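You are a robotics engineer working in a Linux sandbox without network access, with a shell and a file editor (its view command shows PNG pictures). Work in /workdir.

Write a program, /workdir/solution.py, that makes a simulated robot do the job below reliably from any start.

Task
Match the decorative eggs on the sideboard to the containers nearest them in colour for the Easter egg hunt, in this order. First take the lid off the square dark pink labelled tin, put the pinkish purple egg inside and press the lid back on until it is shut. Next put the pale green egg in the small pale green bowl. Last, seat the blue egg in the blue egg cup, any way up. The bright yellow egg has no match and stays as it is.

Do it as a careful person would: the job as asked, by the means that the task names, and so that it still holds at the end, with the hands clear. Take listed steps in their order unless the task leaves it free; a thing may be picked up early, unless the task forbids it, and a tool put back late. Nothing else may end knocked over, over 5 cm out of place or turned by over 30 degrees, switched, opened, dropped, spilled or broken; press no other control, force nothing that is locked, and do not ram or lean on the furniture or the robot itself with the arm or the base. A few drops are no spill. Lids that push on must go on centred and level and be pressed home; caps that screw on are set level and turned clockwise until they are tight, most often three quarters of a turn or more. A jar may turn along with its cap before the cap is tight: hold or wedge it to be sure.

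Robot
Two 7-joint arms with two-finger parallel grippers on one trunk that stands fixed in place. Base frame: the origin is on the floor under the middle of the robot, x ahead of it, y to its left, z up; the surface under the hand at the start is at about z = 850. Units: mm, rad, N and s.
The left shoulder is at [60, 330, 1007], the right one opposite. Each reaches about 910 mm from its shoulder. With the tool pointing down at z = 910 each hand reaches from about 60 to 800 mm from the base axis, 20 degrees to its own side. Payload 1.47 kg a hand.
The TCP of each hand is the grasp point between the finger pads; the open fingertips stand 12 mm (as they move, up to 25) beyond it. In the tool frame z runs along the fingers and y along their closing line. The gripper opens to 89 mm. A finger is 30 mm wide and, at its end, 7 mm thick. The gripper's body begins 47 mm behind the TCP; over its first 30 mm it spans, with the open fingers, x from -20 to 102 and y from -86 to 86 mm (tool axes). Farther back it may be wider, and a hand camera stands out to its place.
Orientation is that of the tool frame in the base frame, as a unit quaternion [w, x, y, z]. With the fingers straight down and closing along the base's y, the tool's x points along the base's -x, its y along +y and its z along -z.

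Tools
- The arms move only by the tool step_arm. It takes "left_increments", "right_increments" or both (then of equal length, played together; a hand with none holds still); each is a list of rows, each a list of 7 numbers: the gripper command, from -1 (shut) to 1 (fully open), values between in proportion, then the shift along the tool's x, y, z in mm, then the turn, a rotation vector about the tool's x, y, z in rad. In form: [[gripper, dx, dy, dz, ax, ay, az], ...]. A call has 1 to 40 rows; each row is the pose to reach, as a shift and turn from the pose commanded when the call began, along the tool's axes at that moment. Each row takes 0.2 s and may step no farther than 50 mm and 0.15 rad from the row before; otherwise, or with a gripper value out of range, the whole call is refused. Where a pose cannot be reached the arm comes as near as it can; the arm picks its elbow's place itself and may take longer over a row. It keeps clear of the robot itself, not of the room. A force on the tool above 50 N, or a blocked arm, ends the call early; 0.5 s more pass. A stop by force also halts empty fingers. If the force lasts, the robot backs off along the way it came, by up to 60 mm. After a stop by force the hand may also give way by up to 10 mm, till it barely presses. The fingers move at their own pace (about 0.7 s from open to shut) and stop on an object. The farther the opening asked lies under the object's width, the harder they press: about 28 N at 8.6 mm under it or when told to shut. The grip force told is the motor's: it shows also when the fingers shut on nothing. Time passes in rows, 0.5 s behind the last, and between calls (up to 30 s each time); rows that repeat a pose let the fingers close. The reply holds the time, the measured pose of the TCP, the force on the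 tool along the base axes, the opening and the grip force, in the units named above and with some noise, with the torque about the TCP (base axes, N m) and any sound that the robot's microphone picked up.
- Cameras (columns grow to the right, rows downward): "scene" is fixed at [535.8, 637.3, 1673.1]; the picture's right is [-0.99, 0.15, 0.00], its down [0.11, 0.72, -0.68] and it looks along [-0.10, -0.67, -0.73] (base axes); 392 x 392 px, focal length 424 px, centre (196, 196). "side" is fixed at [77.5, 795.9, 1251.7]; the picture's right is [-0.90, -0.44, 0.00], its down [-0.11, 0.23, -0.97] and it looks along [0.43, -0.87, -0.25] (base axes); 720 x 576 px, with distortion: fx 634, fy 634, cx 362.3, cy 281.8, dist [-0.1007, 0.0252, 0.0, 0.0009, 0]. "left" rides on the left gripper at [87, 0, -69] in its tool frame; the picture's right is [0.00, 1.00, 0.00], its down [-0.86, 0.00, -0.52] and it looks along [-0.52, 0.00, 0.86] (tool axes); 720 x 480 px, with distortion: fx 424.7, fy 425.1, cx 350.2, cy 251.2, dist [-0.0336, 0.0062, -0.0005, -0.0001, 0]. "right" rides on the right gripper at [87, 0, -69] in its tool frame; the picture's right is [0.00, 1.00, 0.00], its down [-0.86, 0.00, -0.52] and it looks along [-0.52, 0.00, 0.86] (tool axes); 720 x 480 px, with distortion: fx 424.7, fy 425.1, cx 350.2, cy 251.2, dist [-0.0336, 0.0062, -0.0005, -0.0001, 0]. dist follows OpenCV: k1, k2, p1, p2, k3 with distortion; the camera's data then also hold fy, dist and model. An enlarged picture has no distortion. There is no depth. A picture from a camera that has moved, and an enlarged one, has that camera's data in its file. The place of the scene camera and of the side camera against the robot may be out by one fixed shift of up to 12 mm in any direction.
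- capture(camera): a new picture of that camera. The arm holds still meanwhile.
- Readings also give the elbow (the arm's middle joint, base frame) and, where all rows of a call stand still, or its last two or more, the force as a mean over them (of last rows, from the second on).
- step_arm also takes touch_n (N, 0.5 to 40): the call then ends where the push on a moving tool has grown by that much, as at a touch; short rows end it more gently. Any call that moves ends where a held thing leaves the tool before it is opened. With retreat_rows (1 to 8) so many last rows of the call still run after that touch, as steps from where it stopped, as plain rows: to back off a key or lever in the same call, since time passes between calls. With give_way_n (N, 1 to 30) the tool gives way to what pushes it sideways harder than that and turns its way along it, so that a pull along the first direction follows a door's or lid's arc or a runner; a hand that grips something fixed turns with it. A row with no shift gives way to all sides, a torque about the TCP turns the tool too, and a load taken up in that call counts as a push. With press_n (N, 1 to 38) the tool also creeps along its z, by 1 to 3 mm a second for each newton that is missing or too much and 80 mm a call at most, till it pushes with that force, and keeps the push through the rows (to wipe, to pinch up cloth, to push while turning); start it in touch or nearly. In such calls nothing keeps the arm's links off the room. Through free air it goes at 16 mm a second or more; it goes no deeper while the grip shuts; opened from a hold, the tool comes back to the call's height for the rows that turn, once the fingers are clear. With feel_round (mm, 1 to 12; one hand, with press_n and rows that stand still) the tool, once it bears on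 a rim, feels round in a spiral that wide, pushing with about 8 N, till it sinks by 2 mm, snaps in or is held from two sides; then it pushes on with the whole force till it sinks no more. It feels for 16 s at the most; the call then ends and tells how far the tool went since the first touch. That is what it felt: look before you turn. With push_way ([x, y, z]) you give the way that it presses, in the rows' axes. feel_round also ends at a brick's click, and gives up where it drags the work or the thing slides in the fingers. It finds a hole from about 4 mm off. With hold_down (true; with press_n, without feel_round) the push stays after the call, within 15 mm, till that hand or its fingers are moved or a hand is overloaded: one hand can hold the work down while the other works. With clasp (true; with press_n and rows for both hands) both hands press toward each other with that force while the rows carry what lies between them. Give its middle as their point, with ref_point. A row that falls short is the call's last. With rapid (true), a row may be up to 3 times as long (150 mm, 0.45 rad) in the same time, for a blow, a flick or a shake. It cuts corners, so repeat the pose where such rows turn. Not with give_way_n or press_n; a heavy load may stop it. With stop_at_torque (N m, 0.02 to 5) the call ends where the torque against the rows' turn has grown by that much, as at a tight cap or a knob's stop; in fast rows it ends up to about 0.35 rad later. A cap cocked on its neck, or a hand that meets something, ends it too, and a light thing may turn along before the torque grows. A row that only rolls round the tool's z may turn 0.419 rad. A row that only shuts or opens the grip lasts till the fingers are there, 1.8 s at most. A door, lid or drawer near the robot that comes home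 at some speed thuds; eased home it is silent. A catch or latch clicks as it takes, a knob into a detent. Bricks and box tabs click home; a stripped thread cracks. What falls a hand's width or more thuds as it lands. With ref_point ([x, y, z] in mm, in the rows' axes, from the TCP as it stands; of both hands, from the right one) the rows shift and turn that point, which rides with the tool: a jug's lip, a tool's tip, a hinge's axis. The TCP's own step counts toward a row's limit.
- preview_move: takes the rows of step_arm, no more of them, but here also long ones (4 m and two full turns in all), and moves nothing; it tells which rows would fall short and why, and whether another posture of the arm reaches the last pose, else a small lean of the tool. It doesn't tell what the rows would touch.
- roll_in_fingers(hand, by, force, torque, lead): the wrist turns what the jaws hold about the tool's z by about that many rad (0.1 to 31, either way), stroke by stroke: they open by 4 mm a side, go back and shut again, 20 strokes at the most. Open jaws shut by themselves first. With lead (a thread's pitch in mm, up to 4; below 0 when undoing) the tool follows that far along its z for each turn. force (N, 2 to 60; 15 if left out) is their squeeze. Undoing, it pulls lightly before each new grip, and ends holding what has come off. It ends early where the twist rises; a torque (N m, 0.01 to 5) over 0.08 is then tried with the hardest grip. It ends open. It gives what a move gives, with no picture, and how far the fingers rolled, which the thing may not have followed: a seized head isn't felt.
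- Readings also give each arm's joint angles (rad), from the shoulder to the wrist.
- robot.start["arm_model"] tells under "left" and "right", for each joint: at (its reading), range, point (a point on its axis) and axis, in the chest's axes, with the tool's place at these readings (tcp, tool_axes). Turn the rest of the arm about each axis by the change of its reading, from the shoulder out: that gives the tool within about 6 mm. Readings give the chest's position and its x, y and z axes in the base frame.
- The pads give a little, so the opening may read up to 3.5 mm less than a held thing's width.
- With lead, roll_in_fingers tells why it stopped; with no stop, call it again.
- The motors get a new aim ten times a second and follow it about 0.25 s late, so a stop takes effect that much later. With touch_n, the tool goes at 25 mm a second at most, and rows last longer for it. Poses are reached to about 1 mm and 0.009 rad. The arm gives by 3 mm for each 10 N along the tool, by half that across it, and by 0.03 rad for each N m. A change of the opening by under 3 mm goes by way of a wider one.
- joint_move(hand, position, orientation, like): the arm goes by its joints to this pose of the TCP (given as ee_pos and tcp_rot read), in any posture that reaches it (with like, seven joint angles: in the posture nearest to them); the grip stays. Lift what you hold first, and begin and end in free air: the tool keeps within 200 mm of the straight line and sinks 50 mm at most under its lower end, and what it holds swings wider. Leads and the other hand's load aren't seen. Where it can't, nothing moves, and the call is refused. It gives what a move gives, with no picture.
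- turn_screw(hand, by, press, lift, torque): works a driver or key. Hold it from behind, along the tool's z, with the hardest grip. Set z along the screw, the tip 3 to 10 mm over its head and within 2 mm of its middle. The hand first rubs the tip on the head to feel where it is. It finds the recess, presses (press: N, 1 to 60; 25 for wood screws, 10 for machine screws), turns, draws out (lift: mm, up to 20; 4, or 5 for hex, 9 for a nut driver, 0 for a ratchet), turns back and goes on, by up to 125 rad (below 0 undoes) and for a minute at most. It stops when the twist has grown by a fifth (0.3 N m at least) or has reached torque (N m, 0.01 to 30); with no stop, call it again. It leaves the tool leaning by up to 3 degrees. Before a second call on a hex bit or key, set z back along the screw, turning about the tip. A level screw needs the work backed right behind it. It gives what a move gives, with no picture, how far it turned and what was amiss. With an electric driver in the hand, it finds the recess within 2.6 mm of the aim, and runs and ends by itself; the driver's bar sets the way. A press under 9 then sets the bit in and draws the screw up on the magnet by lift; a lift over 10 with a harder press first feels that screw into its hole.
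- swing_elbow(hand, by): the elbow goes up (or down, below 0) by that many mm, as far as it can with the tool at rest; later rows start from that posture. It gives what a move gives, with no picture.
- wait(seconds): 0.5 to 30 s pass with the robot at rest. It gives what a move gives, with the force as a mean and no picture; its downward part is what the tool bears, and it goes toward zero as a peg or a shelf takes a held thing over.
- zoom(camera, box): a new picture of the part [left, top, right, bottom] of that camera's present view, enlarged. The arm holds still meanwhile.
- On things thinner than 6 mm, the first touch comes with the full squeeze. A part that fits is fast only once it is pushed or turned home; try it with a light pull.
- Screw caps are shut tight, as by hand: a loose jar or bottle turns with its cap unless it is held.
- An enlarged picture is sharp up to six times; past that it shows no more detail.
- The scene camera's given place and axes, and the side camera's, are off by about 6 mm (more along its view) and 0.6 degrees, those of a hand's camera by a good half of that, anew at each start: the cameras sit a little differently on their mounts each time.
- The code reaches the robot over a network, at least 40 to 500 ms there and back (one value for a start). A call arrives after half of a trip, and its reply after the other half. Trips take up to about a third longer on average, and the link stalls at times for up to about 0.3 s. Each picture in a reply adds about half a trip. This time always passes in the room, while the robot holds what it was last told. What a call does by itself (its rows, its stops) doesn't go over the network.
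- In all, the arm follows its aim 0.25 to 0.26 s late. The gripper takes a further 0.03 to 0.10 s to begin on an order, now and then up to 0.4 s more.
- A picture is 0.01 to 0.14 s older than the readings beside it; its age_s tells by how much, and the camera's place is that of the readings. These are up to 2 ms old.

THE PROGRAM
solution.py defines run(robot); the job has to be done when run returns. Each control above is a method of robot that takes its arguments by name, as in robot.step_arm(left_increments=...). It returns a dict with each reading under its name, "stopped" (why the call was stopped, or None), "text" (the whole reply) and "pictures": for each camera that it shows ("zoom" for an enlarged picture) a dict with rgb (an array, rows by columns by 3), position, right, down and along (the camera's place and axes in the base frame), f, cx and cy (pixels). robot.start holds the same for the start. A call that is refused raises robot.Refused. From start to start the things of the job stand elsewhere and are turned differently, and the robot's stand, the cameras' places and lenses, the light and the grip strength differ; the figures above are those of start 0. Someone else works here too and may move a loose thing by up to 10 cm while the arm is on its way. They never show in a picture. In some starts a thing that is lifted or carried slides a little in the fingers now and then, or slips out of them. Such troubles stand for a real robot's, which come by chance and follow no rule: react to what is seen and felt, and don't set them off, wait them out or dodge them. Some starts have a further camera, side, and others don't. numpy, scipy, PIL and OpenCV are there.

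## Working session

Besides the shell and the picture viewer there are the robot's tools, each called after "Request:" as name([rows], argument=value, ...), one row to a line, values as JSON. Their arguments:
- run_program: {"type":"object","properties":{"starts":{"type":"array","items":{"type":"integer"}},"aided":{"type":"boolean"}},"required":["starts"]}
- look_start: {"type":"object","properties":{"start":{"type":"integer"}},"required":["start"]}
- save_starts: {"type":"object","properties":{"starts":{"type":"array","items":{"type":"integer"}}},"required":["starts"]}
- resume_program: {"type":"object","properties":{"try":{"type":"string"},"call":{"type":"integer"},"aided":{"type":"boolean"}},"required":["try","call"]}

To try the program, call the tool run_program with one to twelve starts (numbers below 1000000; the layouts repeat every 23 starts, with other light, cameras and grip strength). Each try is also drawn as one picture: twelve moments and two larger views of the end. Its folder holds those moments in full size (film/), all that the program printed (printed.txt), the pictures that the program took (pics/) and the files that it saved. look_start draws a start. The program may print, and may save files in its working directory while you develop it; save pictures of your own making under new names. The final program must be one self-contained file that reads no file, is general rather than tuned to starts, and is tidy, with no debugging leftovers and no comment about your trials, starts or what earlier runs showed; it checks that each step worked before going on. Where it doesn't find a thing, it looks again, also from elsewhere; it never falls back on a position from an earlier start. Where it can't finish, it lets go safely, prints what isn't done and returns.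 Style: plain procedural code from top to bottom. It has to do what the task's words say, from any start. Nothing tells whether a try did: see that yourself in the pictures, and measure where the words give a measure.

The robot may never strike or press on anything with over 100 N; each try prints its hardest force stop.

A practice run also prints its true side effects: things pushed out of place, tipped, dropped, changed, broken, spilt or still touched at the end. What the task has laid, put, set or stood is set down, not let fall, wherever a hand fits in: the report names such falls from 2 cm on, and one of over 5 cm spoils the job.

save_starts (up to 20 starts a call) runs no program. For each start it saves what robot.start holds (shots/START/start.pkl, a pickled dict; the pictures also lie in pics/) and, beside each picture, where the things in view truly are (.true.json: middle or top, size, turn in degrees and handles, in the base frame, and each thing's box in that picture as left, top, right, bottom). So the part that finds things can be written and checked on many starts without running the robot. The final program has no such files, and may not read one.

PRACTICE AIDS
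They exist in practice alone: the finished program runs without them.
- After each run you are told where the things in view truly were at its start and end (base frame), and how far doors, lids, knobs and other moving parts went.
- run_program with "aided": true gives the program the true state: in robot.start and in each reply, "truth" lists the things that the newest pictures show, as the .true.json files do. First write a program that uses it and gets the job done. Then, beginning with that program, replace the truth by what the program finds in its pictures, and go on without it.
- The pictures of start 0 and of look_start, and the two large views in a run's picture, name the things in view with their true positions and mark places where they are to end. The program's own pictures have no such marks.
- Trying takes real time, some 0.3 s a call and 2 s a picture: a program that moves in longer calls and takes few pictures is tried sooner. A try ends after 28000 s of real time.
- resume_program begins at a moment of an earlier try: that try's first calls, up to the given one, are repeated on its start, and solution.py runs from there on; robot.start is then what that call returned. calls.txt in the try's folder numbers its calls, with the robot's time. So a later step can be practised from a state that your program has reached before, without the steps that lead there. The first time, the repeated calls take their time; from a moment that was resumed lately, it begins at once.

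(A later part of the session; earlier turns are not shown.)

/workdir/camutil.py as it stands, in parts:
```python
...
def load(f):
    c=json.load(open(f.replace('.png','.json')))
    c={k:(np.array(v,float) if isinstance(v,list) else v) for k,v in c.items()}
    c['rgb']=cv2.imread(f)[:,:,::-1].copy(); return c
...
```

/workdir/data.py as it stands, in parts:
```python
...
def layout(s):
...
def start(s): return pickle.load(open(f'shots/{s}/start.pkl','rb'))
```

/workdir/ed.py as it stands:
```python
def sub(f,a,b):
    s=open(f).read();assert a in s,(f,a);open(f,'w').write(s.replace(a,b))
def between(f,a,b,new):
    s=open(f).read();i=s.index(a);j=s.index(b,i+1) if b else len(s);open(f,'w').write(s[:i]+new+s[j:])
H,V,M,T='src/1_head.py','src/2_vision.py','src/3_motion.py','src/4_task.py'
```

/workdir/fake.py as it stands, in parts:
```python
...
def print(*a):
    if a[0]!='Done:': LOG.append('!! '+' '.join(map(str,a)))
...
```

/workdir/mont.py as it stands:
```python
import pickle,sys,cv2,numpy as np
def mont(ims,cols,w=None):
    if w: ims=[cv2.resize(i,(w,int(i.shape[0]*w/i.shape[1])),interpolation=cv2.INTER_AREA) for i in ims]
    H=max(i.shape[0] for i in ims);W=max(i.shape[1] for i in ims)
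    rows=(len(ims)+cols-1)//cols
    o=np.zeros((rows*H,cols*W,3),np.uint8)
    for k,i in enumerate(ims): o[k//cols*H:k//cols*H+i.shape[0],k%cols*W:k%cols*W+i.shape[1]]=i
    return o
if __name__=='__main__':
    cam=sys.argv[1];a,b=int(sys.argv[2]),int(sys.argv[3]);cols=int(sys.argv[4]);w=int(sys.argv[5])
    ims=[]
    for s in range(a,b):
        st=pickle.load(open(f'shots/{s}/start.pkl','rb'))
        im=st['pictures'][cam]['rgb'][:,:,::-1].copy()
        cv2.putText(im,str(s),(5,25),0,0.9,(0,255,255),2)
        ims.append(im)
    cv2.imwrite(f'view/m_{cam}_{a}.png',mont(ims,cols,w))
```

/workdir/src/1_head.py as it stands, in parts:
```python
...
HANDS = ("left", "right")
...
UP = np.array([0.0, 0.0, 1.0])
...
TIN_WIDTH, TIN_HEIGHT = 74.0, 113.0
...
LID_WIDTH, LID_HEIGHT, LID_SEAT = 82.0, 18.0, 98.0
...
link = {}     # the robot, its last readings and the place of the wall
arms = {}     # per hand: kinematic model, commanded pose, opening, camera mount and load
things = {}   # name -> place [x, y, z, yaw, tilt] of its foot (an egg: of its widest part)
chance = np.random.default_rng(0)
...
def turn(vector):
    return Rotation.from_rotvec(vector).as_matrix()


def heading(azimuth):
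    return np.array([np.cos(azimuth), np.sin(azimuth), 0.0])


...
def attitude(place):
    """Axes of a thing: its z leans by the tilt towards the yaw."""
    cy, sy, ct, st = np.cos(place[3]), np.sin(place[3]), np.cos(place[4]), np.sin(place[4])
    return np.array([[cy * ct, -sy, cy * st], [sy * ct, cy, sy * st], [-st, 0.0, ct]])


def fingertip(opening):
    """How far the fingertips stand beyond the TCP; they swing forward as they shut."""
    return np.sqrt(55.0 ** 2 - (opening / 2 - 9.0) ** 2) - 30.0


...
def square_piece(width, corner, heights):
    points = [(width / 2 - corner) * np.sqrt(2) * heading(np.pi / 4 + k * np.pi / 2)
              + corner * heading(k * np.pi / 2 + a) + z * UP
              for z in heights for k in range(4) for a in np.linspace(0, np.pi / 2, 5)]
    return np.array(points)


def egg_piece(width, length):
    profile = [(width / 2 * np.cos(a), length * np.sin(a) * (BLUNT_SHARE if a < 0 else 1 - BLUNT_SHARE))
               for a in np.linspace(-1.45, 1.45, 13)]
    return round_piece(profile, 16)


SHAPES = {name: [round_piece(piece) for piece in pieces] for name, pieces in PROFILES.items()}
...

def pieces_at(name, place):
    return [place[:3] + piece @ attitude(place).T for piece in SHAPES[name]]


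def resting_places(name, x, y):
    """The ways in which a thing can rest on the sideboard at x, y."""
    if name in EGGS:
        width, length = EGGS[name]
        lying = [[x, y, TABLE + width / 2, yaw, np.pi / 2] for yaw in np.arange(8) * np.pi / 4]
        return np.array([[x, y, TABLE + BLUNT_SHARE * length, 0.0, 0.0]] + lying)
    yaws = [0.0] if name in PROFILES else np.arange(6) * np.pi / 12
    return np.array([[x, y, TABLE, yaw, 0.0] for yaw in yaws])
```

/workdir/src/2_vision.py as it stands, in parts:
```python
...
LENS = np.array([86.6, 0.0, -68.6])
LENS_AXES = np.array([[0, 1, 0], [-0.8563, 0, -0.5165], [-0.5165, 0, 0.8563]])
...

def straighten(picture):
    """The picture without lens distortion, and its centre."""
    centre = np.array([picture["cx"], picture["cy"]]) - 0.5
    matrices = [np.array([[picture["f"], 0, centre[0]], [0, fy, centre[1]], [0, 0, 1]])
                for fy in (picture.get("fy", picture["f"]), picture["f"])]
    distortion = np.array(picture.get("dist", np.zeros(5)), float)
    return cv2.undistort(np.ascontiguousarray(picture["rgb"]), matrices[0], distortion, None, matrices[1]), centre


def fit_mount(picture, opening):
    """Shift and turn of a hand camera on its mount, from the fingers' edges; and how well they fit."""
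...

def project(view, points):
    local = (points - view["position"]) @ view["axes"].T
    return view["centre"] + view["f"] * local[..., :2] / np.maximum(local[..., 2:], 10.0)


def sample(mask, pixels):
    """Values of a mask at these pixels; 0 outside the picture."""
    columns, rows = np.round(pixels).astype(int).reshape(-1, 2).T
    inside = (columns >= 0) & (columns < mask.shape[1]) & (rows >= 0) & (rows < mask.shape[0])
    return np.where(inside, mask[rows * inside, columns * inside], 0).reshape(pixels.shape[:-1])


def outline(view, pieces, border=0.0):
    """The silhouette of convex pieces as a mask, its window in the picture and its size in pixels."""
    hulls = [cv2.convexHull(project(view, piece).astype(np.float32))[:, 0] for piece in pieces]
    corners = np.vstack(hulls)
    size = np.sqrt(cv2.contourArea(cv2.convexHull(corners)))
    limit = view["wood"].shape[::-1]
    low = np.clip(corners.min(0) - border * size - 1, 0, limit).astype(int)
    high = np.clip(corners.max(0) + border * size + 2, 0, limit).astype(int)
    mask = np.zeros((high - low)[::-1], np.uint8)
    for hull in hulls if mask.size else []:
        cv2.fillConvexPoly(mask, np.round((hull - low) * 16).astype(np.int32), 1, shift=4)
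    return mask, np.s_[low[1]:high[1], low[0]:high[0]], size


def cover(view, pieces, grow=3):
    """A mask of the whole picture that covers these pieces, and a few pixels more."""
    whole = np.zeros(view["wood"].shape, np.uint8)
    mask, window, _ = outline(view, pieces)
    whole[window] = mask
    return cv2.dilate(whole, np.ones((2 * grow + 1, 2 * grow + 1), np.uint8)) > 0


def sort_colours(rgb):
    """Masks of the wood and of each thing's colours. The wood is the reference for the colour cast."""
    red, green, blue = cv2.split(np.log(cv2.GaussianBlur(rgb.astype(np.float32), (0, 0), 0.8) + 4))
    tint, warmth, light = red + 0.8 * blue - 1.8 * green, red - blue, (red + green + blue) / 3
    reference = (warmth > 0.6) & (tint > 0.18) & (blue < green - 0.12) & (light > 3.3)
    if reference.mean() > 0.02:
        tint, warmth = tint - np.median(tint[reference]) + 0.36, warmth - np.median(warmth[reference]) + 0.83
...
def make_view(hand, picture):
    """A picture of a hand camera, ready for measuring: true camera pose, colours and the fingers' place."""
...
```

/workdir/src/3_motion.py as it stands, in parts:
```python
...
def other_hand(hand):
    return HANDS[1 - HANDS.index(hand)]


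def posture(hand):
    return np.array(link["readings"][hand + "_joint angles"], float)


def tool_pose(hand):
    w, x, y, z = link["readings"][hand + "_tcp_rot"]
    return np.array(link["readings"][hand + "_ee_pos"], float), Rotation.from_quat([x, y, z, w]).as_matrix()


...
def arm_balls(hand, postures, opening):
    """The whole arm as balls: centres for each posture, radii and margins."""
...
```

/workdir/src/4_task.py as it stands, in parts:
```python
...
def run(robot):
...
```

View /workdir/view/a.jpg

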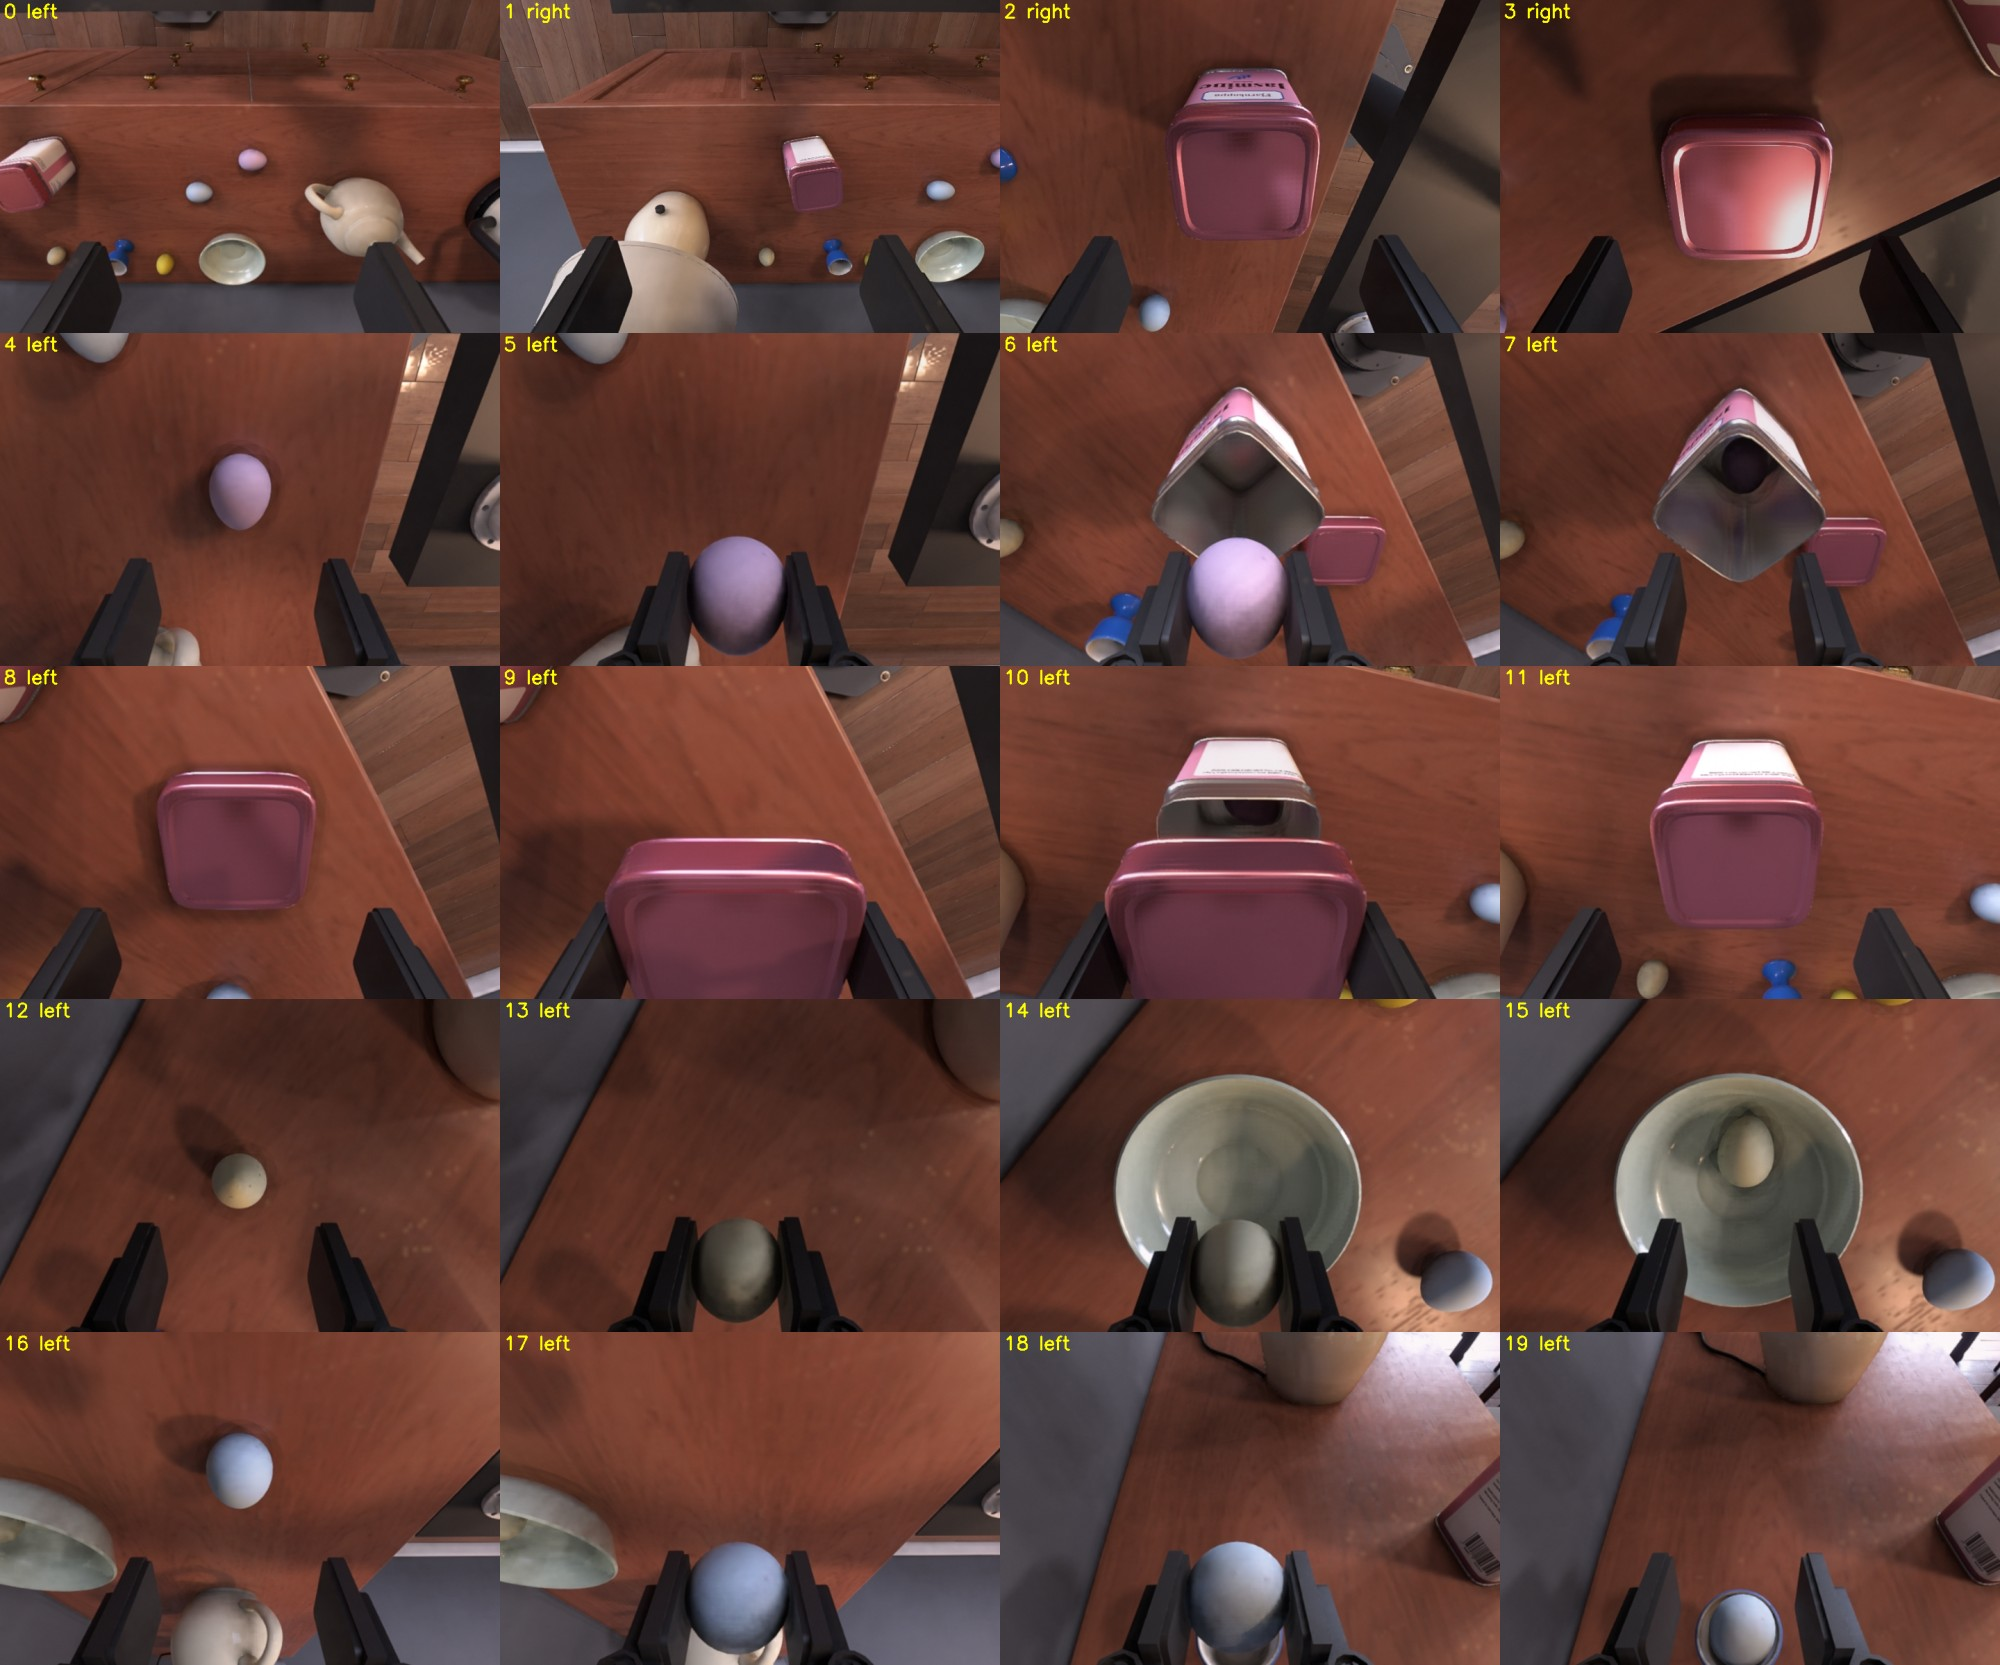

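View /workdir/view/b.jpg

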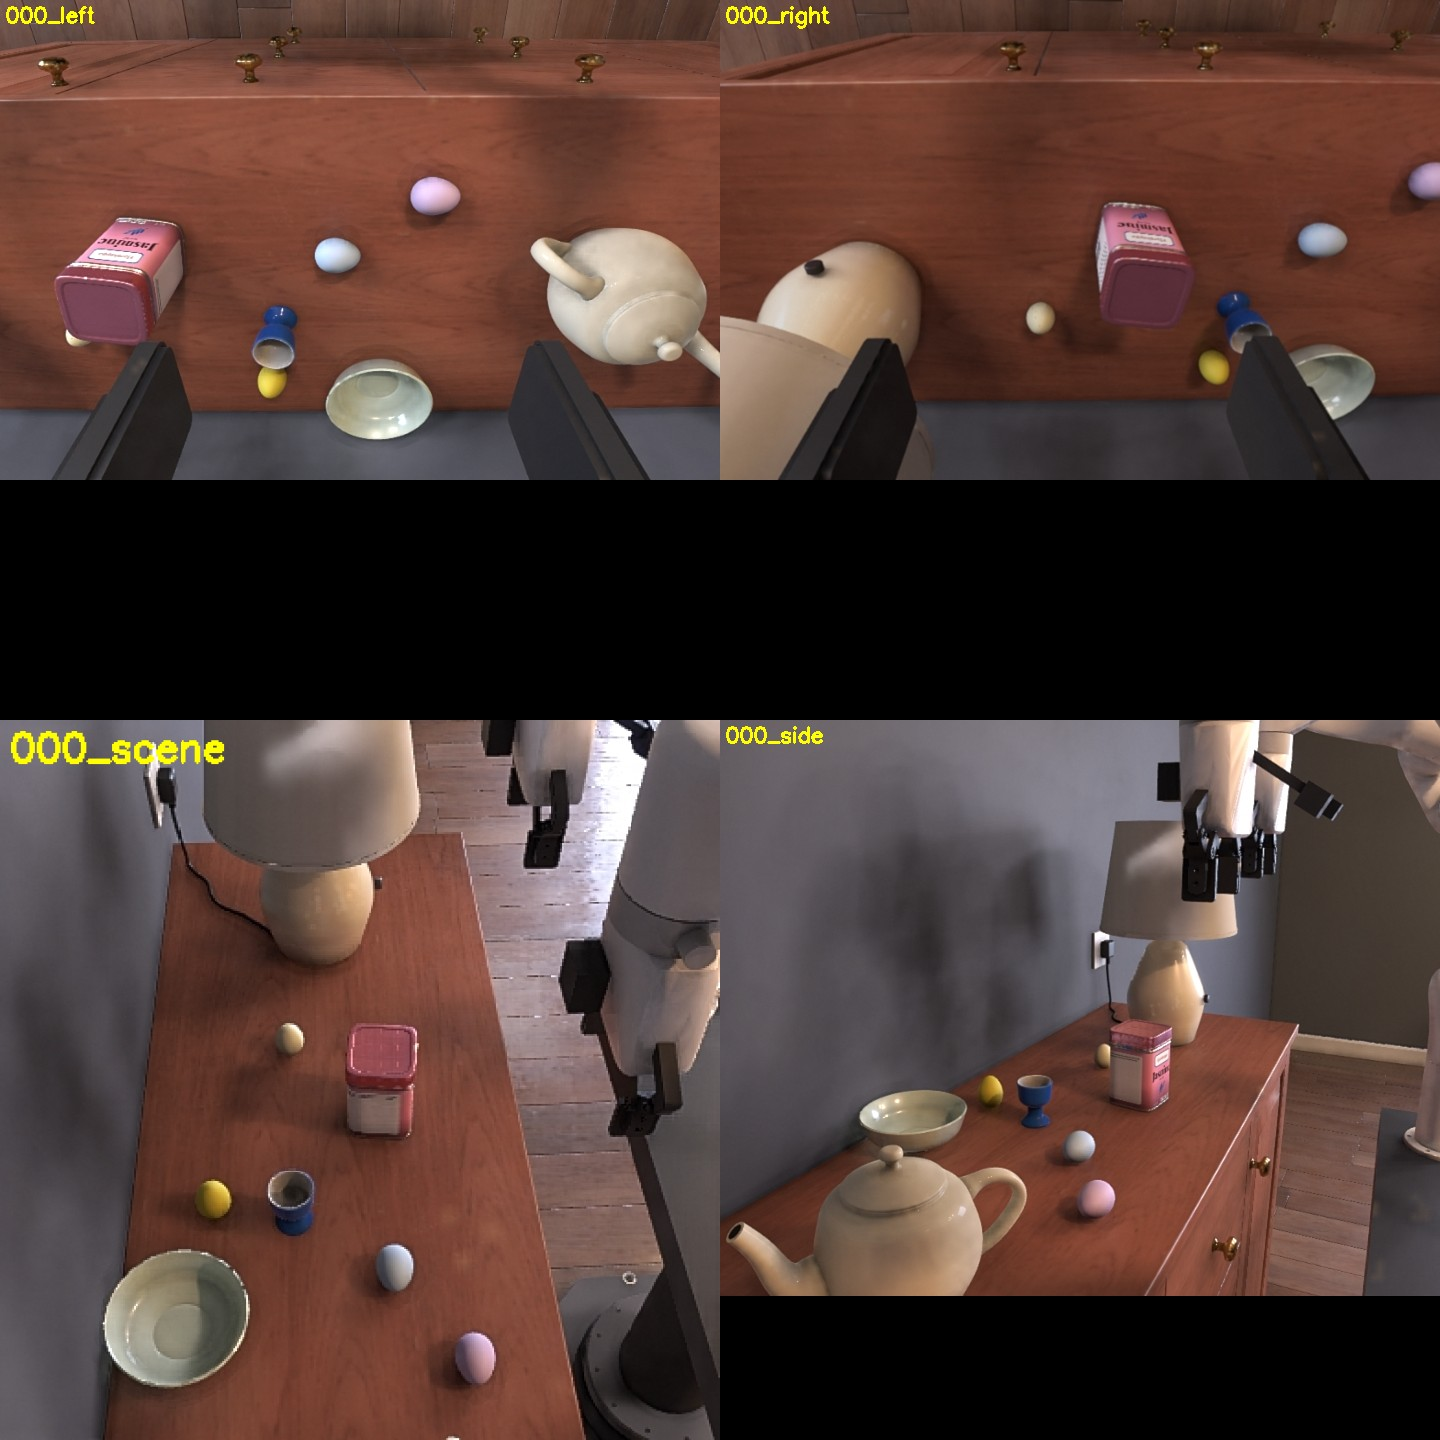

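```bash
cd /workdir && cat t_mount.py; cat > vd.py <<'E'
"""vision dev helpers"""
import pickle,sys,time,os,glob
exec(''.join(open('src/'+f).read() for f in('1_head.py','2_vision.py','3_motion.py','4_task.py')))
from data import *
from mont import mont
np.set_printoptions(precision=2,suppress=True,linewidth=190)
def truth_things(s):
    L=layout(s);T={}
    for n in('lamp','teapot','bowl','cup'): T[n]=np.array([*L[n][:2],850,0,0.])
    T['shut tin']=np.array([*L['tin'][:2],850,np.radians(L['yaw']),0])
    for n in('pink','blue'): T[n]=np.array([L[n][0],L[n][1]-3.5,868,np.pi/2,np.pi/2])
    T['yellow']=np.array([*L['yellow'][:2],871.5,0,0])
    T['green']=np.array([*L['green'][:2],869,0,0]) if L['green'][2]>870 else np.array([*L['green'][:2],866,np.radians(L['green_yaw']-90),np.pi/2])
    return T,748+L['off'][0]
if os.path.exists('tt.pkl'): TT=pickle.load(open('tt.pkl','rb'))
else: TT=[truth_things(s) for s in range(23)];pickle.dump(TT,open('tt.pkl','wb'))
MO=pickle.load(open('mo.pkl','rb')) if os.path.exists('mo.pkl') else {}
def setup(s):
    st=start(s);things.clear();link.clear();link.update(readings=st)
    for hand in HANDS:
        model={k:np.array(v,float) for k,v in st['arm_model'][hand].items()}
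        model['chest']=np.array(st['chest position'],float)
        chain=np.vstack([model['point'][:1],model['point'],model['tcp']])
        model['sense']=np.sign(((chain[2:]-chain[:-2])*model['axis']).sum(1))
        if (s,hand) not in MO: MO[s,hand]=fit_mount(st['pictures'][hand],88.6)[0]
        arms[hand]={'model':model,'opening':88.6,'command':1.,'load':None,'aim':tool_pose(hand),'mount':MO[s,hand]}
    return st
def looks(run):
    s=int(run.split('start')[1]);L=pickle.load(open(f'runs/{run}/looks.pkl','rb'))
    for l in L: l['pic']['rgb']=cv2.imdecode(l['pic']['png'],1)
    return s,L
def enter(s,l):
    link.update(l['link']);link['readings']=l['readings']
    for h in HANDS:
        m=l['arms'][h].get('mount',MO.get((s,h)));arms[h]=dict(l['arms'][h]);arms[h]['mount']=m
    things.clear();things.update({n:p.copy() for n,p in l['things'].items()})
def draw(im,view,pieces,col=(0,255,0),k=1,o=(0,0)):
    for p in pieces:
        if ((p-view['position'])@view['axes'][2]).min()<20: continue
        h=cv2.convexHull(project(view,p).astype(np.float32))[:,0]
        cv2.polylines(im,[np.round((((h-o)+.5)*k-.5)*16).astype(np.int32)],True,col,1,cv2.LINE_AA,4)
def bgr(view,g=.75): return (255*(view['rgb'][:,:,::-1]/255.)**g).astype(np.uint8).copy()
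E
python3 - <<'E'
exec(open('vd.py').read())
w=[]
for s in range(100):
    st=setup(s); w+= [st['left_gripper_width'],st['right_gripper_width']]
pickle.dump(MO,open('mo.pkl','wb'))
print(np.mean(w),np.std(w),np.min(w),np.max(w))
ims=[]
for s in (0,3,9,14):
    st=setup(s)
    for h in HANDS:
        v=make_view(h,st['pictures'][h]);im=bgr(v)
        for n,p in TT[s%23][0].items(): draw(im,v,pieces_at(n,p))
        ims.append(im)
cv2.imwrite('view/a.jpg',mont(ims,2,900),[1,90])
E
```

```text
import numpy as np
exec(open('src/1_head.py').read()+open('src/2_vision.py').read())
from data import *
import time,pickle
R={};t=time.time()
for s in range(100):
    st=start(s)
    for h in HANDS: R[s,h]=fit_mount(st['pictures'][h],st[h+'_gripper_width'])
print((time.time()-t)/200)
pickle.dump(R,open('mounts.pkl','wb'))
M=np.array([r[0] for r in R.values()]);print(M.mean(0).round(4),M.std(0).round(4),abs(M).max(0).round(4))
for k in sorted(R,key=lambda k:R[k][1])[:8]: print(k,R[k][0].round(3),R[k][1].round(2))
88.7955 0.16318624329274883 88.3 89.2
```

View /workdir/view/a.jpg

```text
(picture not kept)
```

```bash
cd /workdir && python3 - <<'E'
exec(open('vd.py').read())
ims=[]
for run,idx in (('016_start0',(2,6,8,10)),('016_start12',(2,7,8,10)),('016_start7',(4,))):
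    s,L=looks(run);setup(s)
    for i in idx:
        l=L[i];enter(s,l);v=make_view(l['hand'],l['pic']);k=2;o=np.array([170,50])
        im=cv2.resize(bgr(v)[50:400,170:530],None,fx=k,fy=k,interpolation=cv2.INTER_CUBIC)
        for t in l['truth']:
            c=np.array(t['centre']);y=np.radians(t.get('yaw',0))
            if t['name']=='tea tin': draw(im,v,pieces_at('open tin',np.array([*c[:2],850,y,0])),k=k,o=o);draw(im,v,[square_piece(74,12,[113])@turn(y*UP).T+[*c[:2],850]],k=k,o=o)
            if t['name']=='lid': draw(im,v,pieces_at('lid',np.array([*c[:2],c[2]-9,y,0])),(255,255,0),k=k,o=o)
            if t['name']=='decorative egg' and t['size'][0]==38: draw(im,v,pieces_at('pink',np.array([*(c-3.5*heading(y-np.pi/2)),y-np.pi/2,np.radians(t['tilt'])])),(255,255,0),k=k,o=o)
        ims.append(im)
cv2.imwrite('view/a.jpg',mont(ims,3),[1,90])
E
```

```text
(no output)
```

View /workdir/view/a.jpg

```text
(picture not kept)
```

```bash
cd /workdir && cp src/2_vision.py /tmp/2_old.py && python3 - <<'E'
from ed import *
between(V,'def project(view',None,'''def project(view, points):
    local = (points - view["position"]) @ view["axes"].T
    return view["centre"] + view["f"] * local[..., :2] / np.maximum(local[..., 2:], 10.0)


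def sample(image, pixels, outside=0):
    """Values of an image at a table of pixels."""
    return cv2.remap(image, pixels.astype(np.float32), None, cv2.INTER_LINEAR, borderValue=outside)


def cover(view, pieces, grow=0):
    """A mask of what these convex pieces cover in the picture, grown by a few pixels."""
    mask = np.zeros(view["rgb"].shape[:2], np.uint8)
    for piece in pieces:
        piece = piece[(piece - view["position"]) @ view["axes"][2] > 10]
        if len(piece):
            hull = cv2.convexHull(np.round(project(view, piece) * 16).astype(np.int32))
            cv2.fillConvexPoly(mask, hull, 1, shift=4)
    return cv2.dilate(mask, np.ones((2 * grow + 1, 2 * grow + 1), np.uint8))


def sort_colours(rgb):
    """Tint, warmth and lightness of each pixel. The wood is the reference for the colour cast."""
    red, green, blue = cv2.split(np.log(cv2.GaussianBlur(rgb.astype(np.float32), (0, 0), 1.0) + 4))
    colours = cv2.merge([red + 0.8 * blue - 1.8 * green, red - blue, (red + green + blue) / 3])
    wood = (colours[..., 1] > 0.6) & (colours[..., 0] > 0.18) & (blue < green - 0.12) & (colours[..., 2] > 3.3)
    typical = np.median(colours[wood][::7], axis=0) if wood.mean() > 0.02 else [*WOOD, 4.25]
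    return (colours - typical + [*WOOD, 0]).astype(np.float32)


def likeness(colours, name):
    """How much colours are like those of a thing, from 0 to 1."""
    tint, warmth, tint_range, warmth_range = COLOURS[name]
    distance = np.hypot((colours[..., 0] - tint) / tint_range, (colours[..., 1] - warmth) / warmth_range)
    return np.clip(2.5 - 2 * distance, 0, 1).astype(np.float32)


def make_view(hand, picture):
    """A hand camera's picture, ready for measuring: true camera pose, edges, colours and what the robot hides."""
    rgb, centre = straighten(picture)
    mount, axes = arms[hand]["mount"], np.array([picture["right"], picture["down"], picture["along"]], float)
    view = {"hand": hand, "rgb": rgb, "centre": centre, "f": picture["f"], "colours": sort_colours(rgb),
            "position": picture["position"] + mount[:3] @ axes, "axes": turn(mount[3:]).T @ axes,
            "shades": np.log(cv2.GaussianBlur(rgb.astype(np.float32), (0, 0), 0.8) + 12)}
    view["wood"] = likeness(view["colours"], "wood")
    view["tool"] = picture["position"] - axes.T @ LENS_AXES @ LENS, axes.T @ LENS_AXES
    tip, pad = fingertip(arms[hand]["opening"]), arms[hand]["opening"] / 2
    boxes = [list(itertools.product((-16, 16), (side * (pad + near), side * (pad + far)), (tip - back, tip - front)))
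             for side in (-1, 1) for near, far, back, front in ((0, 8, 42, 0), (5, 15, 42, 10), (2, 45, 60, 38))]
    other = other_hand(hand)
    centres, radii, _ = arm_balls(other, posture(other)[None], arms[other]["opening"])
    balls = [centre + (radius + 5) * BALL for centre, radius in zip(centres[0], radii)]
    view["robot"] = cover(view, [view["tool"][0] + np.array(box) @ view["tool"][1].T for box in boxes] + balls, 3)
    view["robot"][(rgb == 0).all(-1)] = 1
    return view


def outline(view, name, pose, hidden):
    """Points along the part of a thing's outline that is in view, its normals there and that part's share."""
    pieces = pieces_at(name, pose)
    hulls = [cv2.convexHull(project(view, piece).astype(np.float32), returnPoints=False)[:, 0] for piece in pieces]
    rings = [piece[np.append(hull, hull[0])] for piece, hull in zip(pieces, hulls)]
    points, normals = [], []
    for ring in rings:
        pixels = project(view, ring)
        legs = np.diff(pixels, axis=0)
        lengths = np.append(0, np.cumsum(np.linalg.norm(legs, axis=1)))
        along = (np.arange(OUTLINE_POINTS) + 0.5) / OUTLINE_POINTS * lengths[-1]
        points.append(np.column_stack([np.interp(along, lengths, column) for column in ring.T]))
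        normals.append((legs[:, ::-1] * [1, -1] / np.diff(lengths)[:, None])[np.searchsorted(lengths, along) - 1])
    points, normals = np.vstack(points), np.vstack(normals)
    pixels = project(view, points)
    outer = np.ones(len(points), bool)
    for ring in rings if len(rings) > 1 else ():
        corners = project(view, ring)
        legs, spokes = np.diff(corners, axis=0), (pixels + 1.5 * normals)[:, None] - corners[:-1]
        outer &= (legs[:, 0] * spokes[..., 1] - legs[:, 1] * spokes[..., 0] < 0).any(1)
    visible = outer & (sample(hidden, pixels[None], 1)[0] == 0) & ((points - view["position"]) @ view["axes"][2] > 20)
    return points[visible], normals[visible], visible.sum() / max(outer.sum(), 1)


def edge_profiles(view, pixels, normals, reach):
    """Along each normal, in half pixels: how much it looks as if a thing ended there."""
    lines = pixels[:, None] + np.arange(-2 * reach - 8, 2 * reach + 9)[:, None] / 2 * normals[:, None]
    shades = cv2.remap(view["shades"], lines.astype(np.float32), None, cv2.INTER_LINEAR, borderMode=cv2.BORDER_REPLICATE)
    wood = sample(view["wood"], lines)
    contrast = np.linalg.norm(shades[:, 11:-5] - shades[:, 5:-11], axis=-1) ** 2
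    return contrast / (contrast + EDGE ** 2) * (0.6 + 0.4 * wood[:, 16:]) * (1 - 0.6 * wood[:, :-16]), contrast


def fit(view, name, pose, freedoms, hidden, scales):
    """Move a thing within its freedoms (rows of shift and turn) till its outline lies on the picture's edges."""
    amounts = np.zeros(len(freedoms))
    for scale in scales:
        now = displaced(pose, amounts @ freedoms)
        points, normals, _ = outline(view, name, now, hidden)
        if len(points) < 8:
            break
        pixels = project(view, points)
        moves = freedoms[:, None, :3] + np.cross(freedoms[:, None, 3:], points - now[0])
        slopes = 100 * ((project(view, points + moves / 100) - pixels) * normals).sum(-1)
        reach = int(np.clip(2 * scale * np.linalg.norm(slopes, axis=0).max(), 3, 90))
        profiles = cv2.GaussianBlur(edge_profiles(view, pixels, normals, reach)[0], (0, 1), reach / 6)
        steps = scale * TRIALS[:, :len(freedoms)]
        columns = np.clip(np.round(2 * (steps @ slopes + reach)).astype(int), 0, 4 * reach)
        scores = profiles[np.arange(len(points)), columns].mean(1) - 0.002 * scale * ((amounts + steps) ** 2).sum(1)
        amounts = amounts + steps[np.argsort(-scores)[:8]].mean(0)
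    return displaced(pose, amounts @ freedoms)
''')
sub(V,'''

def straighten''','''
# Tint and warmth of each thing, and how far they range.
WOOD = (0.36, 0.83)
COLOURS = {"wood": (*WOOD, 0.17, 0.42), "wall": (0.08, -0.06, 0.13, 0.2)}
EDGE = 0.3
OUTLINE_POINTS = 90
TRIALS = chance.normal(size=(1000, 6)) * chance.uniform(0.3, 1.1, (1000, 1))
BALL = egg_piece(2, 2)[::3]


def straighten''')
between(H,'def pieces_at','def resting_places','''def pose_of(place):
    return place[:3], attitude(place)


def displaced(pose, move):
    return pose[0] + move[:3], turn(move[3:]) @ pose[1]


def pieces_at(name, pose):
    return [pose[0] + piece @ pose[1].T for piece in SHAPES[name]]


''')
E
cat > t_shape.py <<'E'
exec(open('vd.py').read())
from scipy.optimize import minimize
def shapes(p):
    SHAPES['lid']=[np.vstack([square_piece(p['lw'],p['lc'],[p['l0'],p['l1']]),square_piece(p['lw2'],p['lc']-1,[p['l2']])])]
    body=np.vstack([square_piece(p['tw0'],p['tc'],[0]),square_piece(p['tw'],p['tc'],[p['t1']])])
    SHAPES['open tin']=[np.vstack([body,square_piece(p['tw2'],p['tc']-.5,[p['t2']])])]
    SHAPES['shut tin']=[np.vstack([body,SHAPES['lid'][0]+98*UP])]
P=dict(lw=74.5,lc=13,l0=1,l1=16,lw2=72,l2=18,tw0=72,tw=72,tc=12,t1=96,tw2=71,t2=113)
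FR=np.array([[4,0,0,0,0,0],[0,4,0,0,0,0],[0,0,0,0,0,.05]])
cases=[]
for run in sys.argv[1:]:
    s,L=looks(run);setup(s)
    for i,l in enumerate(L):
        enter(s,l);T={t['name']:t for t in l['truth']};v=None
        for n,tn in(('shut tin','tea tin'),('open tin','tea tin'),('lid','lid')):
            if tn not in T or n not in things and not(n=='open tin' and 0): continue
            c=T[tn]['centre'];pose=pose_of(np.array([*c[:2],850,np.radians(T[tn]['yaw']),0]))
            v=v or make_view(l['hand'],l['pic']);hid=v['robot'].copy();a=arms[l['hand']]
            if a['load']: hid|=cover(v,pieces_at(a['load'],(v['tool'][0]+v['tool'][1]@a['hold'][0],v['tool'][1]@a['hold'][1])),4)
            for m,pl in things.items():
                if m!=n and not(m=='pink' and 'tin' in n): hid|=cover(v,pieces_at(m,pose_of(pl)),3)
            d=np.linalg.norm(v['position']-c)
            if outline(v,n,pose,hid)[2]>.4 and d<420: cases.append([run,i,n,v,hid,pose,pose,d])
print(len(cases))
def score(c):
    run,i,n,v,hid,true,pose,d=c
    pts,nr,_=outline(v,n,pose,hid);return edge_profiles(v,project(v,pts),nr,1)[0][:,1:4].mean()
for it in range(4):
    shapes(P)
    for c in cases: c[6]=fit(c[3],c[2],c[6],FR,c[4],(.5,.2,.1) if it==0 else (.2,.1))
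    print(np.mean([score(c) for c in cases]))
    for k in P:
        vals=P[k]+np.arange(-2,2.1,.5)*(1 if it<2 else .5);sc=[]
        for x in vals: shapes({**P,k:x});sc.append(np.mean([score(c) for c in cases]))
        P[k]=float(vals[np.argmax(sc)])
    print(P)
shapes(P)
for c in cases:
    c[6]=fit(c[3],c[2],c[5],FR,c[4],(1,.5,.2,.1))
    e=c[3]['tool'][1][:,1];d=c[6][0]-c[5][0]
    print(c[0],c[1],c[2],round(c[7]),np.array([d@np.cross(e,UP),d@e]),'%.1f'%np.degrees(Rotation.from_matrix(c[6][1]@c[5][1].T).as_rotvec()[2]),'%.2f'%score(c))
E
time python3 t_shape.py 016_start0 016_start7 016_start12
```

```text
26
0.56232715
{'lw': 74.5, 'lc': 13.0, 'l0': 0.5, 'l1': 17.0, 'lw2': 73.0, 'l2': 18.0, 'tw0': 72.5, 'tw': 72.5, 'tc': 12.0, 't1': 98.0, 'tw2': 71.5, 't2': 114.5}
0.61104906
{'lw': 75.0, 'lc': 13.5, 'l0': 1.0, 'l1': 17.5, 'lw2': 71.0, 'l2': 19.5, 'tw0': 72.5, 'tw': 73.0, 'tc': 12.0, 't1': 99.0, 'tw2': 71.5, 't2': 114.5}
0.637246
{'lw': 75.25, 'lc': 14.0, 'l0': 1.25, 'l1': 17.75, 'lw2': 71.75, 'l2': 19.5, 'tw0': 72.75, 'tw': 73.0, 'tc': 12.25, 't1': 98.75, 'tw2': 71.5, 't2': 114.75}
0.64709944
{'lw': 75.25, 'lc': 14.0, 'l0': 1.25, 'l1': 18.0, 'lw2': 72.5, 'l2': 19.5, 'tw0': 72.75, 'tw': 73.0, 'tc': 12.25, 't1': 98.75, 'tw2': 71.5, 't2': 114.75}
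016_start0 2 shut tin 206 [ 0.27 -0.58] 0.5 0.60
016_start0 3 lid 148 [-1.74 -0.56] 0.3 0.55
016_start0 6 open tin 205 [ 0.05 -0.09] -0.0 0.83
016_start0 6 lid 322 [-1.5  -1.53] -0.6 0.55
016_start0 7 open tin 205 [ 0.11 -0.  ] -0.0 0.82
016_start0 7 lid 322 [-1.36 -1.52] -0.2 0.56
016_start0 8 lid 158 [-0.88 -1.15] -0.1 0.66
016_start0 10 open tin 190 [0.25 0.07] -0.1 0.82
016_start0 11 shut tin 191 [0.29 0.14] 0.2 0.59
016_start7 2 shut tin 205 [-0.04 -0.21] 1.1 0.53
016_start7 3 lid 151 [-1.74 -0.37] 0.7 0.59
016_start7 6 open tin 214 [-0.14  0.6 ] 0.5 0.85
016_start7 6 lid 344 [-1.97  1.71] 1.7 0.52
016_start7 7 open tin 214 [-0.06  0.53] 0.8 0.81
016_start7 7 lid 345 [-1.27  1.9 ] 0.7 0.55
016_start7 8 lid 167 [-1.08  0.76] 0.2 0.64
016_start7 10 open tin 199 [-0.72  0.17] 0.1 0.67
016_start7 11 shut tin 198 [-1.05  0.77] 0.1 0.53
016_start12 2 shut tin 215 [-0.32  0.52] 0.2 0.56
016_start12 3 lid 158 [-1.1  -0.18] 0.4 0.64
016_start12 6 open tin 217 [-0.51  0.8 ] 0.1 0.74
016_start12 7 open tin 217 [-0.56  0.76] 0.4 0.74
016_start12 7 lid 353 [-0.86  1.51] 1.3 0.53
016_start12 8 lid 170 [-1.01 -0.02] 0.4 0.73
016_start12 10 open tin 203 [-1.05 -0.62] -0.1 0.74
016_start12 11 shut tin 203 [-1.05 -0.32] -0.6 0.56
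real	0m6.195s
user	0m6.095s
sys	0m0.415s
```

```bash
cd /workdir && python3 - <<'E'
from ed import *
between(H,'SHAPES["lid"] =','def pose_of','''SHAPES["lid"] = [np.vstack([square_piece(75.2, 14, [0.5, 17]), square_piece(72.5, 13, [18.5])])]
SHAPES["open tin"] = [np.vstack([square_piece(73, 12, [0, LID_SEAT]), square_piece(71.5, 12, [TIN_HEIGHT + 1.5])])]
SHAPES["shut tin"] = [np.vstack([square_piece(73, 12, [0, LID_SEAT]), SHAPES["lid"][0] + (LID_SEAT + 1) * UP])]


''')
E
cat > t_col.py <<'E'
exec(open('vd.py').read())
D={};PX={}
def add(v,T,tag):
    for n,p in T.items():
        m=cover(v,pieces_at(n,pose_of(p)));a=m.sum();m=cv2.erode(m,np.ones((5,5),np.uint8))&(1-v['robot'])
        for o,q in T.items():
            if o!=n: m&=1-cover(v,pieces_at(o,pose_of(q)),3)
        if m.sum()>150 and m.sum()>.3*a:
            c=v['colours'][m>0];D.setdefault(n+tag,[]).append(np.median(c,0));PX.setdefault(n+tag,[]).append(c[np.random.randint(len(c),size=100)])
    m=np.ones_like(v['robot'])-v['robot']
    for o,q in T.items(): m&=1-cover(v,pieces_at(o,pose_of(q)),6)
    w=link['wall']
    tb=cover(v,[np.array([[x,y,850] for x in np.linspace(w-450,w-10,20) for y in np.linspace(-400,400,30)])])&m
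    wl=cover(v,[np.array([[w,y,z] for z in np.linspace(860,1000,20) for y in np.linspace(-400,400,30)])])&m
    for n,k in(('wood',tb),('wall',wl)):
        if k.sum()>1000: c=v['colours'][k>0];PX.setdefault(n+tag,[]).append(c[np.random.randint(len(c),size=500)])
for s in range(100):
    st=setup(s);link['wall']=TT[s%23][1]
    for h in HANDS: add(make_view(h,st['pictures'][h]),TT[s%23][0],'')
for run in('016_start0','016_start7','016_start12'):
    s,L=looks(run);setup(s)
    for l in L:
        enter(s,l)
        if not arms[l['hand']]['load']: add(make_view(l['hand'],l['pic']),things,'*')
for n in sorted(PX):
    p=np.vstack(PX[n]);print(f'{n:10s} px',*np.percentile(p,[2,10,50,90,98],axis=0).T)
    if n in D: print(f'{len(D[n]):10d} md',*np.percentile(D[n],[0,5,50,95,100],axis=0).T)
im=np.zeros((900,900,3),np.uint8)
cols=dict(pink=(255,120,255),blue=(255,160,80),green=(0,255,0),yellow=(0,255,255),bowl=(120,160,0),teapot=(200,200,200),lamp=(100,100,100),lid=(0,0,255))
for n in D:
    for t,w,_ in D[n]:
        if n.strip('*') in cols: cv2.circle(im,(int(450+t*450),int(600-w*450)),4 if '*' in n else 2,cols[n.strip('*')],1 if '*' in n else -1)
for x in np.arange(-1,1.4,.2): cv2.putText(im,'%.1f'%x,(int(440+x*450),890),0,.4,(255,255,255));cv2.putText(im,'%.1f'%x,(0,int(605-x*450)),0,.4,(255,255,255))
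cv2.imwrite('view/a.png',im)
E
time python3 t_col.py
```

```text
blue       px [-0.01  0.01  0.03  0.05  0.08] [-0.28 -0.23 -0.12  0.04  0.1 ] [0.41 0.64 0.94 1.11 1.17]
       200 md [0.02 0.02 0.03 0.04 0.05] [-0.21 -0.17 -0.11 -0.06 -0.01] [0.81 0.88 0.95 1.   1.03]
blue*      px [0.01 0.02 0.04 0.08 0.15] [-0.35 -0.29 -0.12  0.08  0.13] [-0.08  0.23  0.78  1.08  1.14]
        20 md [0.02 0.03 0.04 0.08 0.09] [-0.32 -0.26 -0.15  0.05  0.07] [0.15 0.42 0.81 0.95 0.95]
bowl       px [-0.14 -0.12 -0.09 -0.05 -0.  ] [-0.03 -0.    0.1   0.26  0.31] [0.14 0.33 0.74 1.01 1.17]
       174 md [-0.11 -0.1  -0.09 -0.08 -0.07] [0.03 0.06 0.11 0.15 0.18] [0.58 0.65 0.75 0.81 0.85]
bowl*      px [-0.15 -0.12 -0.08  0.02  0.08] [-0.    0.02  0.12  0.29  0.38] [-0.1   0.13  0.59  0.93  1.1 ]
        13 md [-0.11 -0.1  -0.09  0.01  0.05] [0.07 0.08 0.15 0.21 0.23] [0.18 0.24 0.59 0.78 0.78]
cup        px [-0.14 -0.03  0.06  0.16  0.35] [-1.39 -1.16  0.07  0.28  0.41] [-0.68 -0.46  0.09  0.62  0.87]
       196 md [0.04 0.05 0.06 0.07 0.09] [-1.1  -0.61  0.04  0.21  0.26] [-0.3  -0.11  0.1   0.28  0.85]
cup*       px [-0.17 -0.11  0.06  0.21  0.42] [-1.53 -1.42 -0.84  0.18  0.38] [-0.94 -0.63  0.03  0.59  0.95]
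        18 md [-0.09 -0.04  0.06  0.09  0.14] [-1.41 -1.36 -0.83  0.11  0.15] [-0.46 -0.46  0.03  0.38  0.56]
green      px [-0.11 -0.09 -0.06 -0.03  0.01] [0.12 0.17 0.33 0.52 0.56] [0.02 0.35 0.81 1.08 1.17]
       179 md [-0.08 -0.07 -0.06 -0.04 -0.03] [0.16 0.21 0.32 0.46 0.51] [0.28 0.41 0.83 1.04 1.08]
green*     px [-0.09 -0.07 -0.05 -0.01  0.06] [0.12 0.19 0.32 0.54 0.65] [-0.29  0.12  0.68  1.09  1.23]
        15 md [-0.06 -0.06 -0.05 -0.02  0.01] [0.18 0.22 0.3  0.51 0.57] [0.04 0.28 0.65 1.03 1.08]
lamp       px [-0.02 -0.    0.04  0.14  0.26] [0.07 0.15 0.33 0.63 0.74] [-0.4   0.03  0.81  1.09  1.2 ]
       118 md [0.01 0.02 0.04 0.17 0.27] [0.16 0.21 0.31 0.63 0.7 ] [-0.44 -0.02  0.83  1.    1.06]
lamp*      px [-0.    0.02  0.1   0.24  0.37] [0.13 0.23 0.54 0.67 1.  ] [-0.79 -0.25  0.37  0.98  1.22]
         7 md [0.03 0.04 0.09 0.2  0.22] [0.27 0.28 0.56 0.62 0.62] [-0.12 -0.11  0.44  0.8   0.82]
lid*       px [0.13 0.69 0.74 0.83 1.1 ] [0.19 0.36 0.45 0.66 0.99] [-0.61 -0.07  0.18  0.67  1.32]
         7 md [0.7  0.71 0.74 0.77 0.78] [0.38 0.39 0.45 0.59 0.6 ] [0.07 0.08 0.2  0.59 0.68]
open tin*  px [0.03 0.07 0.29 0.8  0.9 ] [-0.02  0.09  0.32  0.71  0.78] [-1.12 -0.86 -0.17  0.49  1.23]
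         9 md [0.1  0.11 0.3  0.78 0.81] [0.12 0.12 0.33 0.7  0.74] [-0.72 -0.71 -0.06  0.07  0.07]
pink       px [0.28 0.3  0.32 0.36 0.4 ] [-0.11 -0.08  0.02  0.2   0.25] [0.28 0.56 0.93 1.1  1.16]
       176 md [0.29 0.31 0.32 0.35 0.4 ] [-0.12 -0.07  0.05  0.09  0.11] [0.55 0.79 0.95 1.01 1.03]
pink*      px [0.29 0.3  0.32 0.37 0.4 ] [-0.12 -0.09  0.03  0.21  0.27] [0.08 0.45 0.92 1.11 1.19]
         9 md [0.31 0.31 0.32 0.34 0.34] [-0.07 -0.05  0.02  0.12  0.14] [0.78 0.78 0.96 1.02 1.05]
shut tin   px [0.06 0.13 0.71 0.77 0.92] [0.03 0.21 0.43 0.65 0.89] [-0.42 -0.15  0.14  0.8   1.16]
       196 md [0.12 0.18 0.72 0.75 0.77] [0.21 0.31 0.43 0.6  0.65] [-0.58 -0.03  0.13  0.39  0.47]
shut tin*  px [0.05 0.11 0.68 0.76 0.89] [0.   0.11 0.42 0.64 0.77] [-0.82 -0.15  0.21  0.95  1.22]
        15 md [0.13 0.16 0.71 0.74 0.74] [0.25 0.27 0.43 0.58 0.59] [-0.14 -0.01  0.2   0.46  0.48]
teapot     px [-0.03 -0.01  0.01  0.02  0.06] [0.08 0.12 0.22 0.36 0.42] [0.43 0.62 0.91 1.06 1.13]
       101 md [-0.   -0.    0.01  0.01  0.02] [0.13 0.17 0.22 0.24 0.26] [0.77 0.84 0.92 1.   1.04]
teapot*    px [-0.03 -0.01  0.01  0.1   0.25] [0.1  0.13 0.21 0.41 0.52] [-0.1   0.25  0.85  1.12  1.19]
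         6 md [-0.   -0.    0.01  0.08  0.1 ] [0.15 0.16 0.23 0.27 0.27] [0.45 0.5  0.85 1.03 1.03]
wall       px [0.07 0.08 0.1  0.12 0.13] [-0.09 -0.07 -0.04  0.01  0.05] [-0.38 -0.19  0.07  0.27  0.35]
wall*      px [0.08 0.09 0.11 0.13 0.14] [-0.05 -0.04 -0.01  0.05  0.08] [-0.25 -0.14  0.1   0.22  0.3 ]
wood       px [0.31 0.34 0.36 0.39 0.41] [0.7  0.78 0.84 0.88 0.91] [-0.4  -0.24 -0.    0.19  0.29]
wood*      px [0.22 0.31 0.36 0.4  0.42] [0.59 0.73 0.84 0.9  0.93] [-0.46 -0.25  0.    0.26  0.5 ]
yellow     px [-0.76 -0.72 -0.64 -0.56 -0.51] [0.89 0.95 1.13 1.44 1.51] [0.07 0.24 0.57 0.77 0.85]
       194 md [-0.69 -0.66 -0.64 -0.61 -0.6 ] [0.97 1.04 1.14 1.25 1.29] [0.35 0.44 0.56 0.67 0.72]
yellow*    px [-0.75 -0.71 -0.63 -0.53 -0.45] [0.86 0.94 1.12 1.53 1.63] [-0.27  0.03  0.52  0.78  0.85]
         8 md [-0.67 -0.67 -0.63 -0.6  -0.6 ] [1.01 1.01 1.13 1.47 1.5 ] [0.22 0.23 0.54 0.66 0.66]
real	0m13.698s
user	0m13.442s
sys	0m0.984s
```

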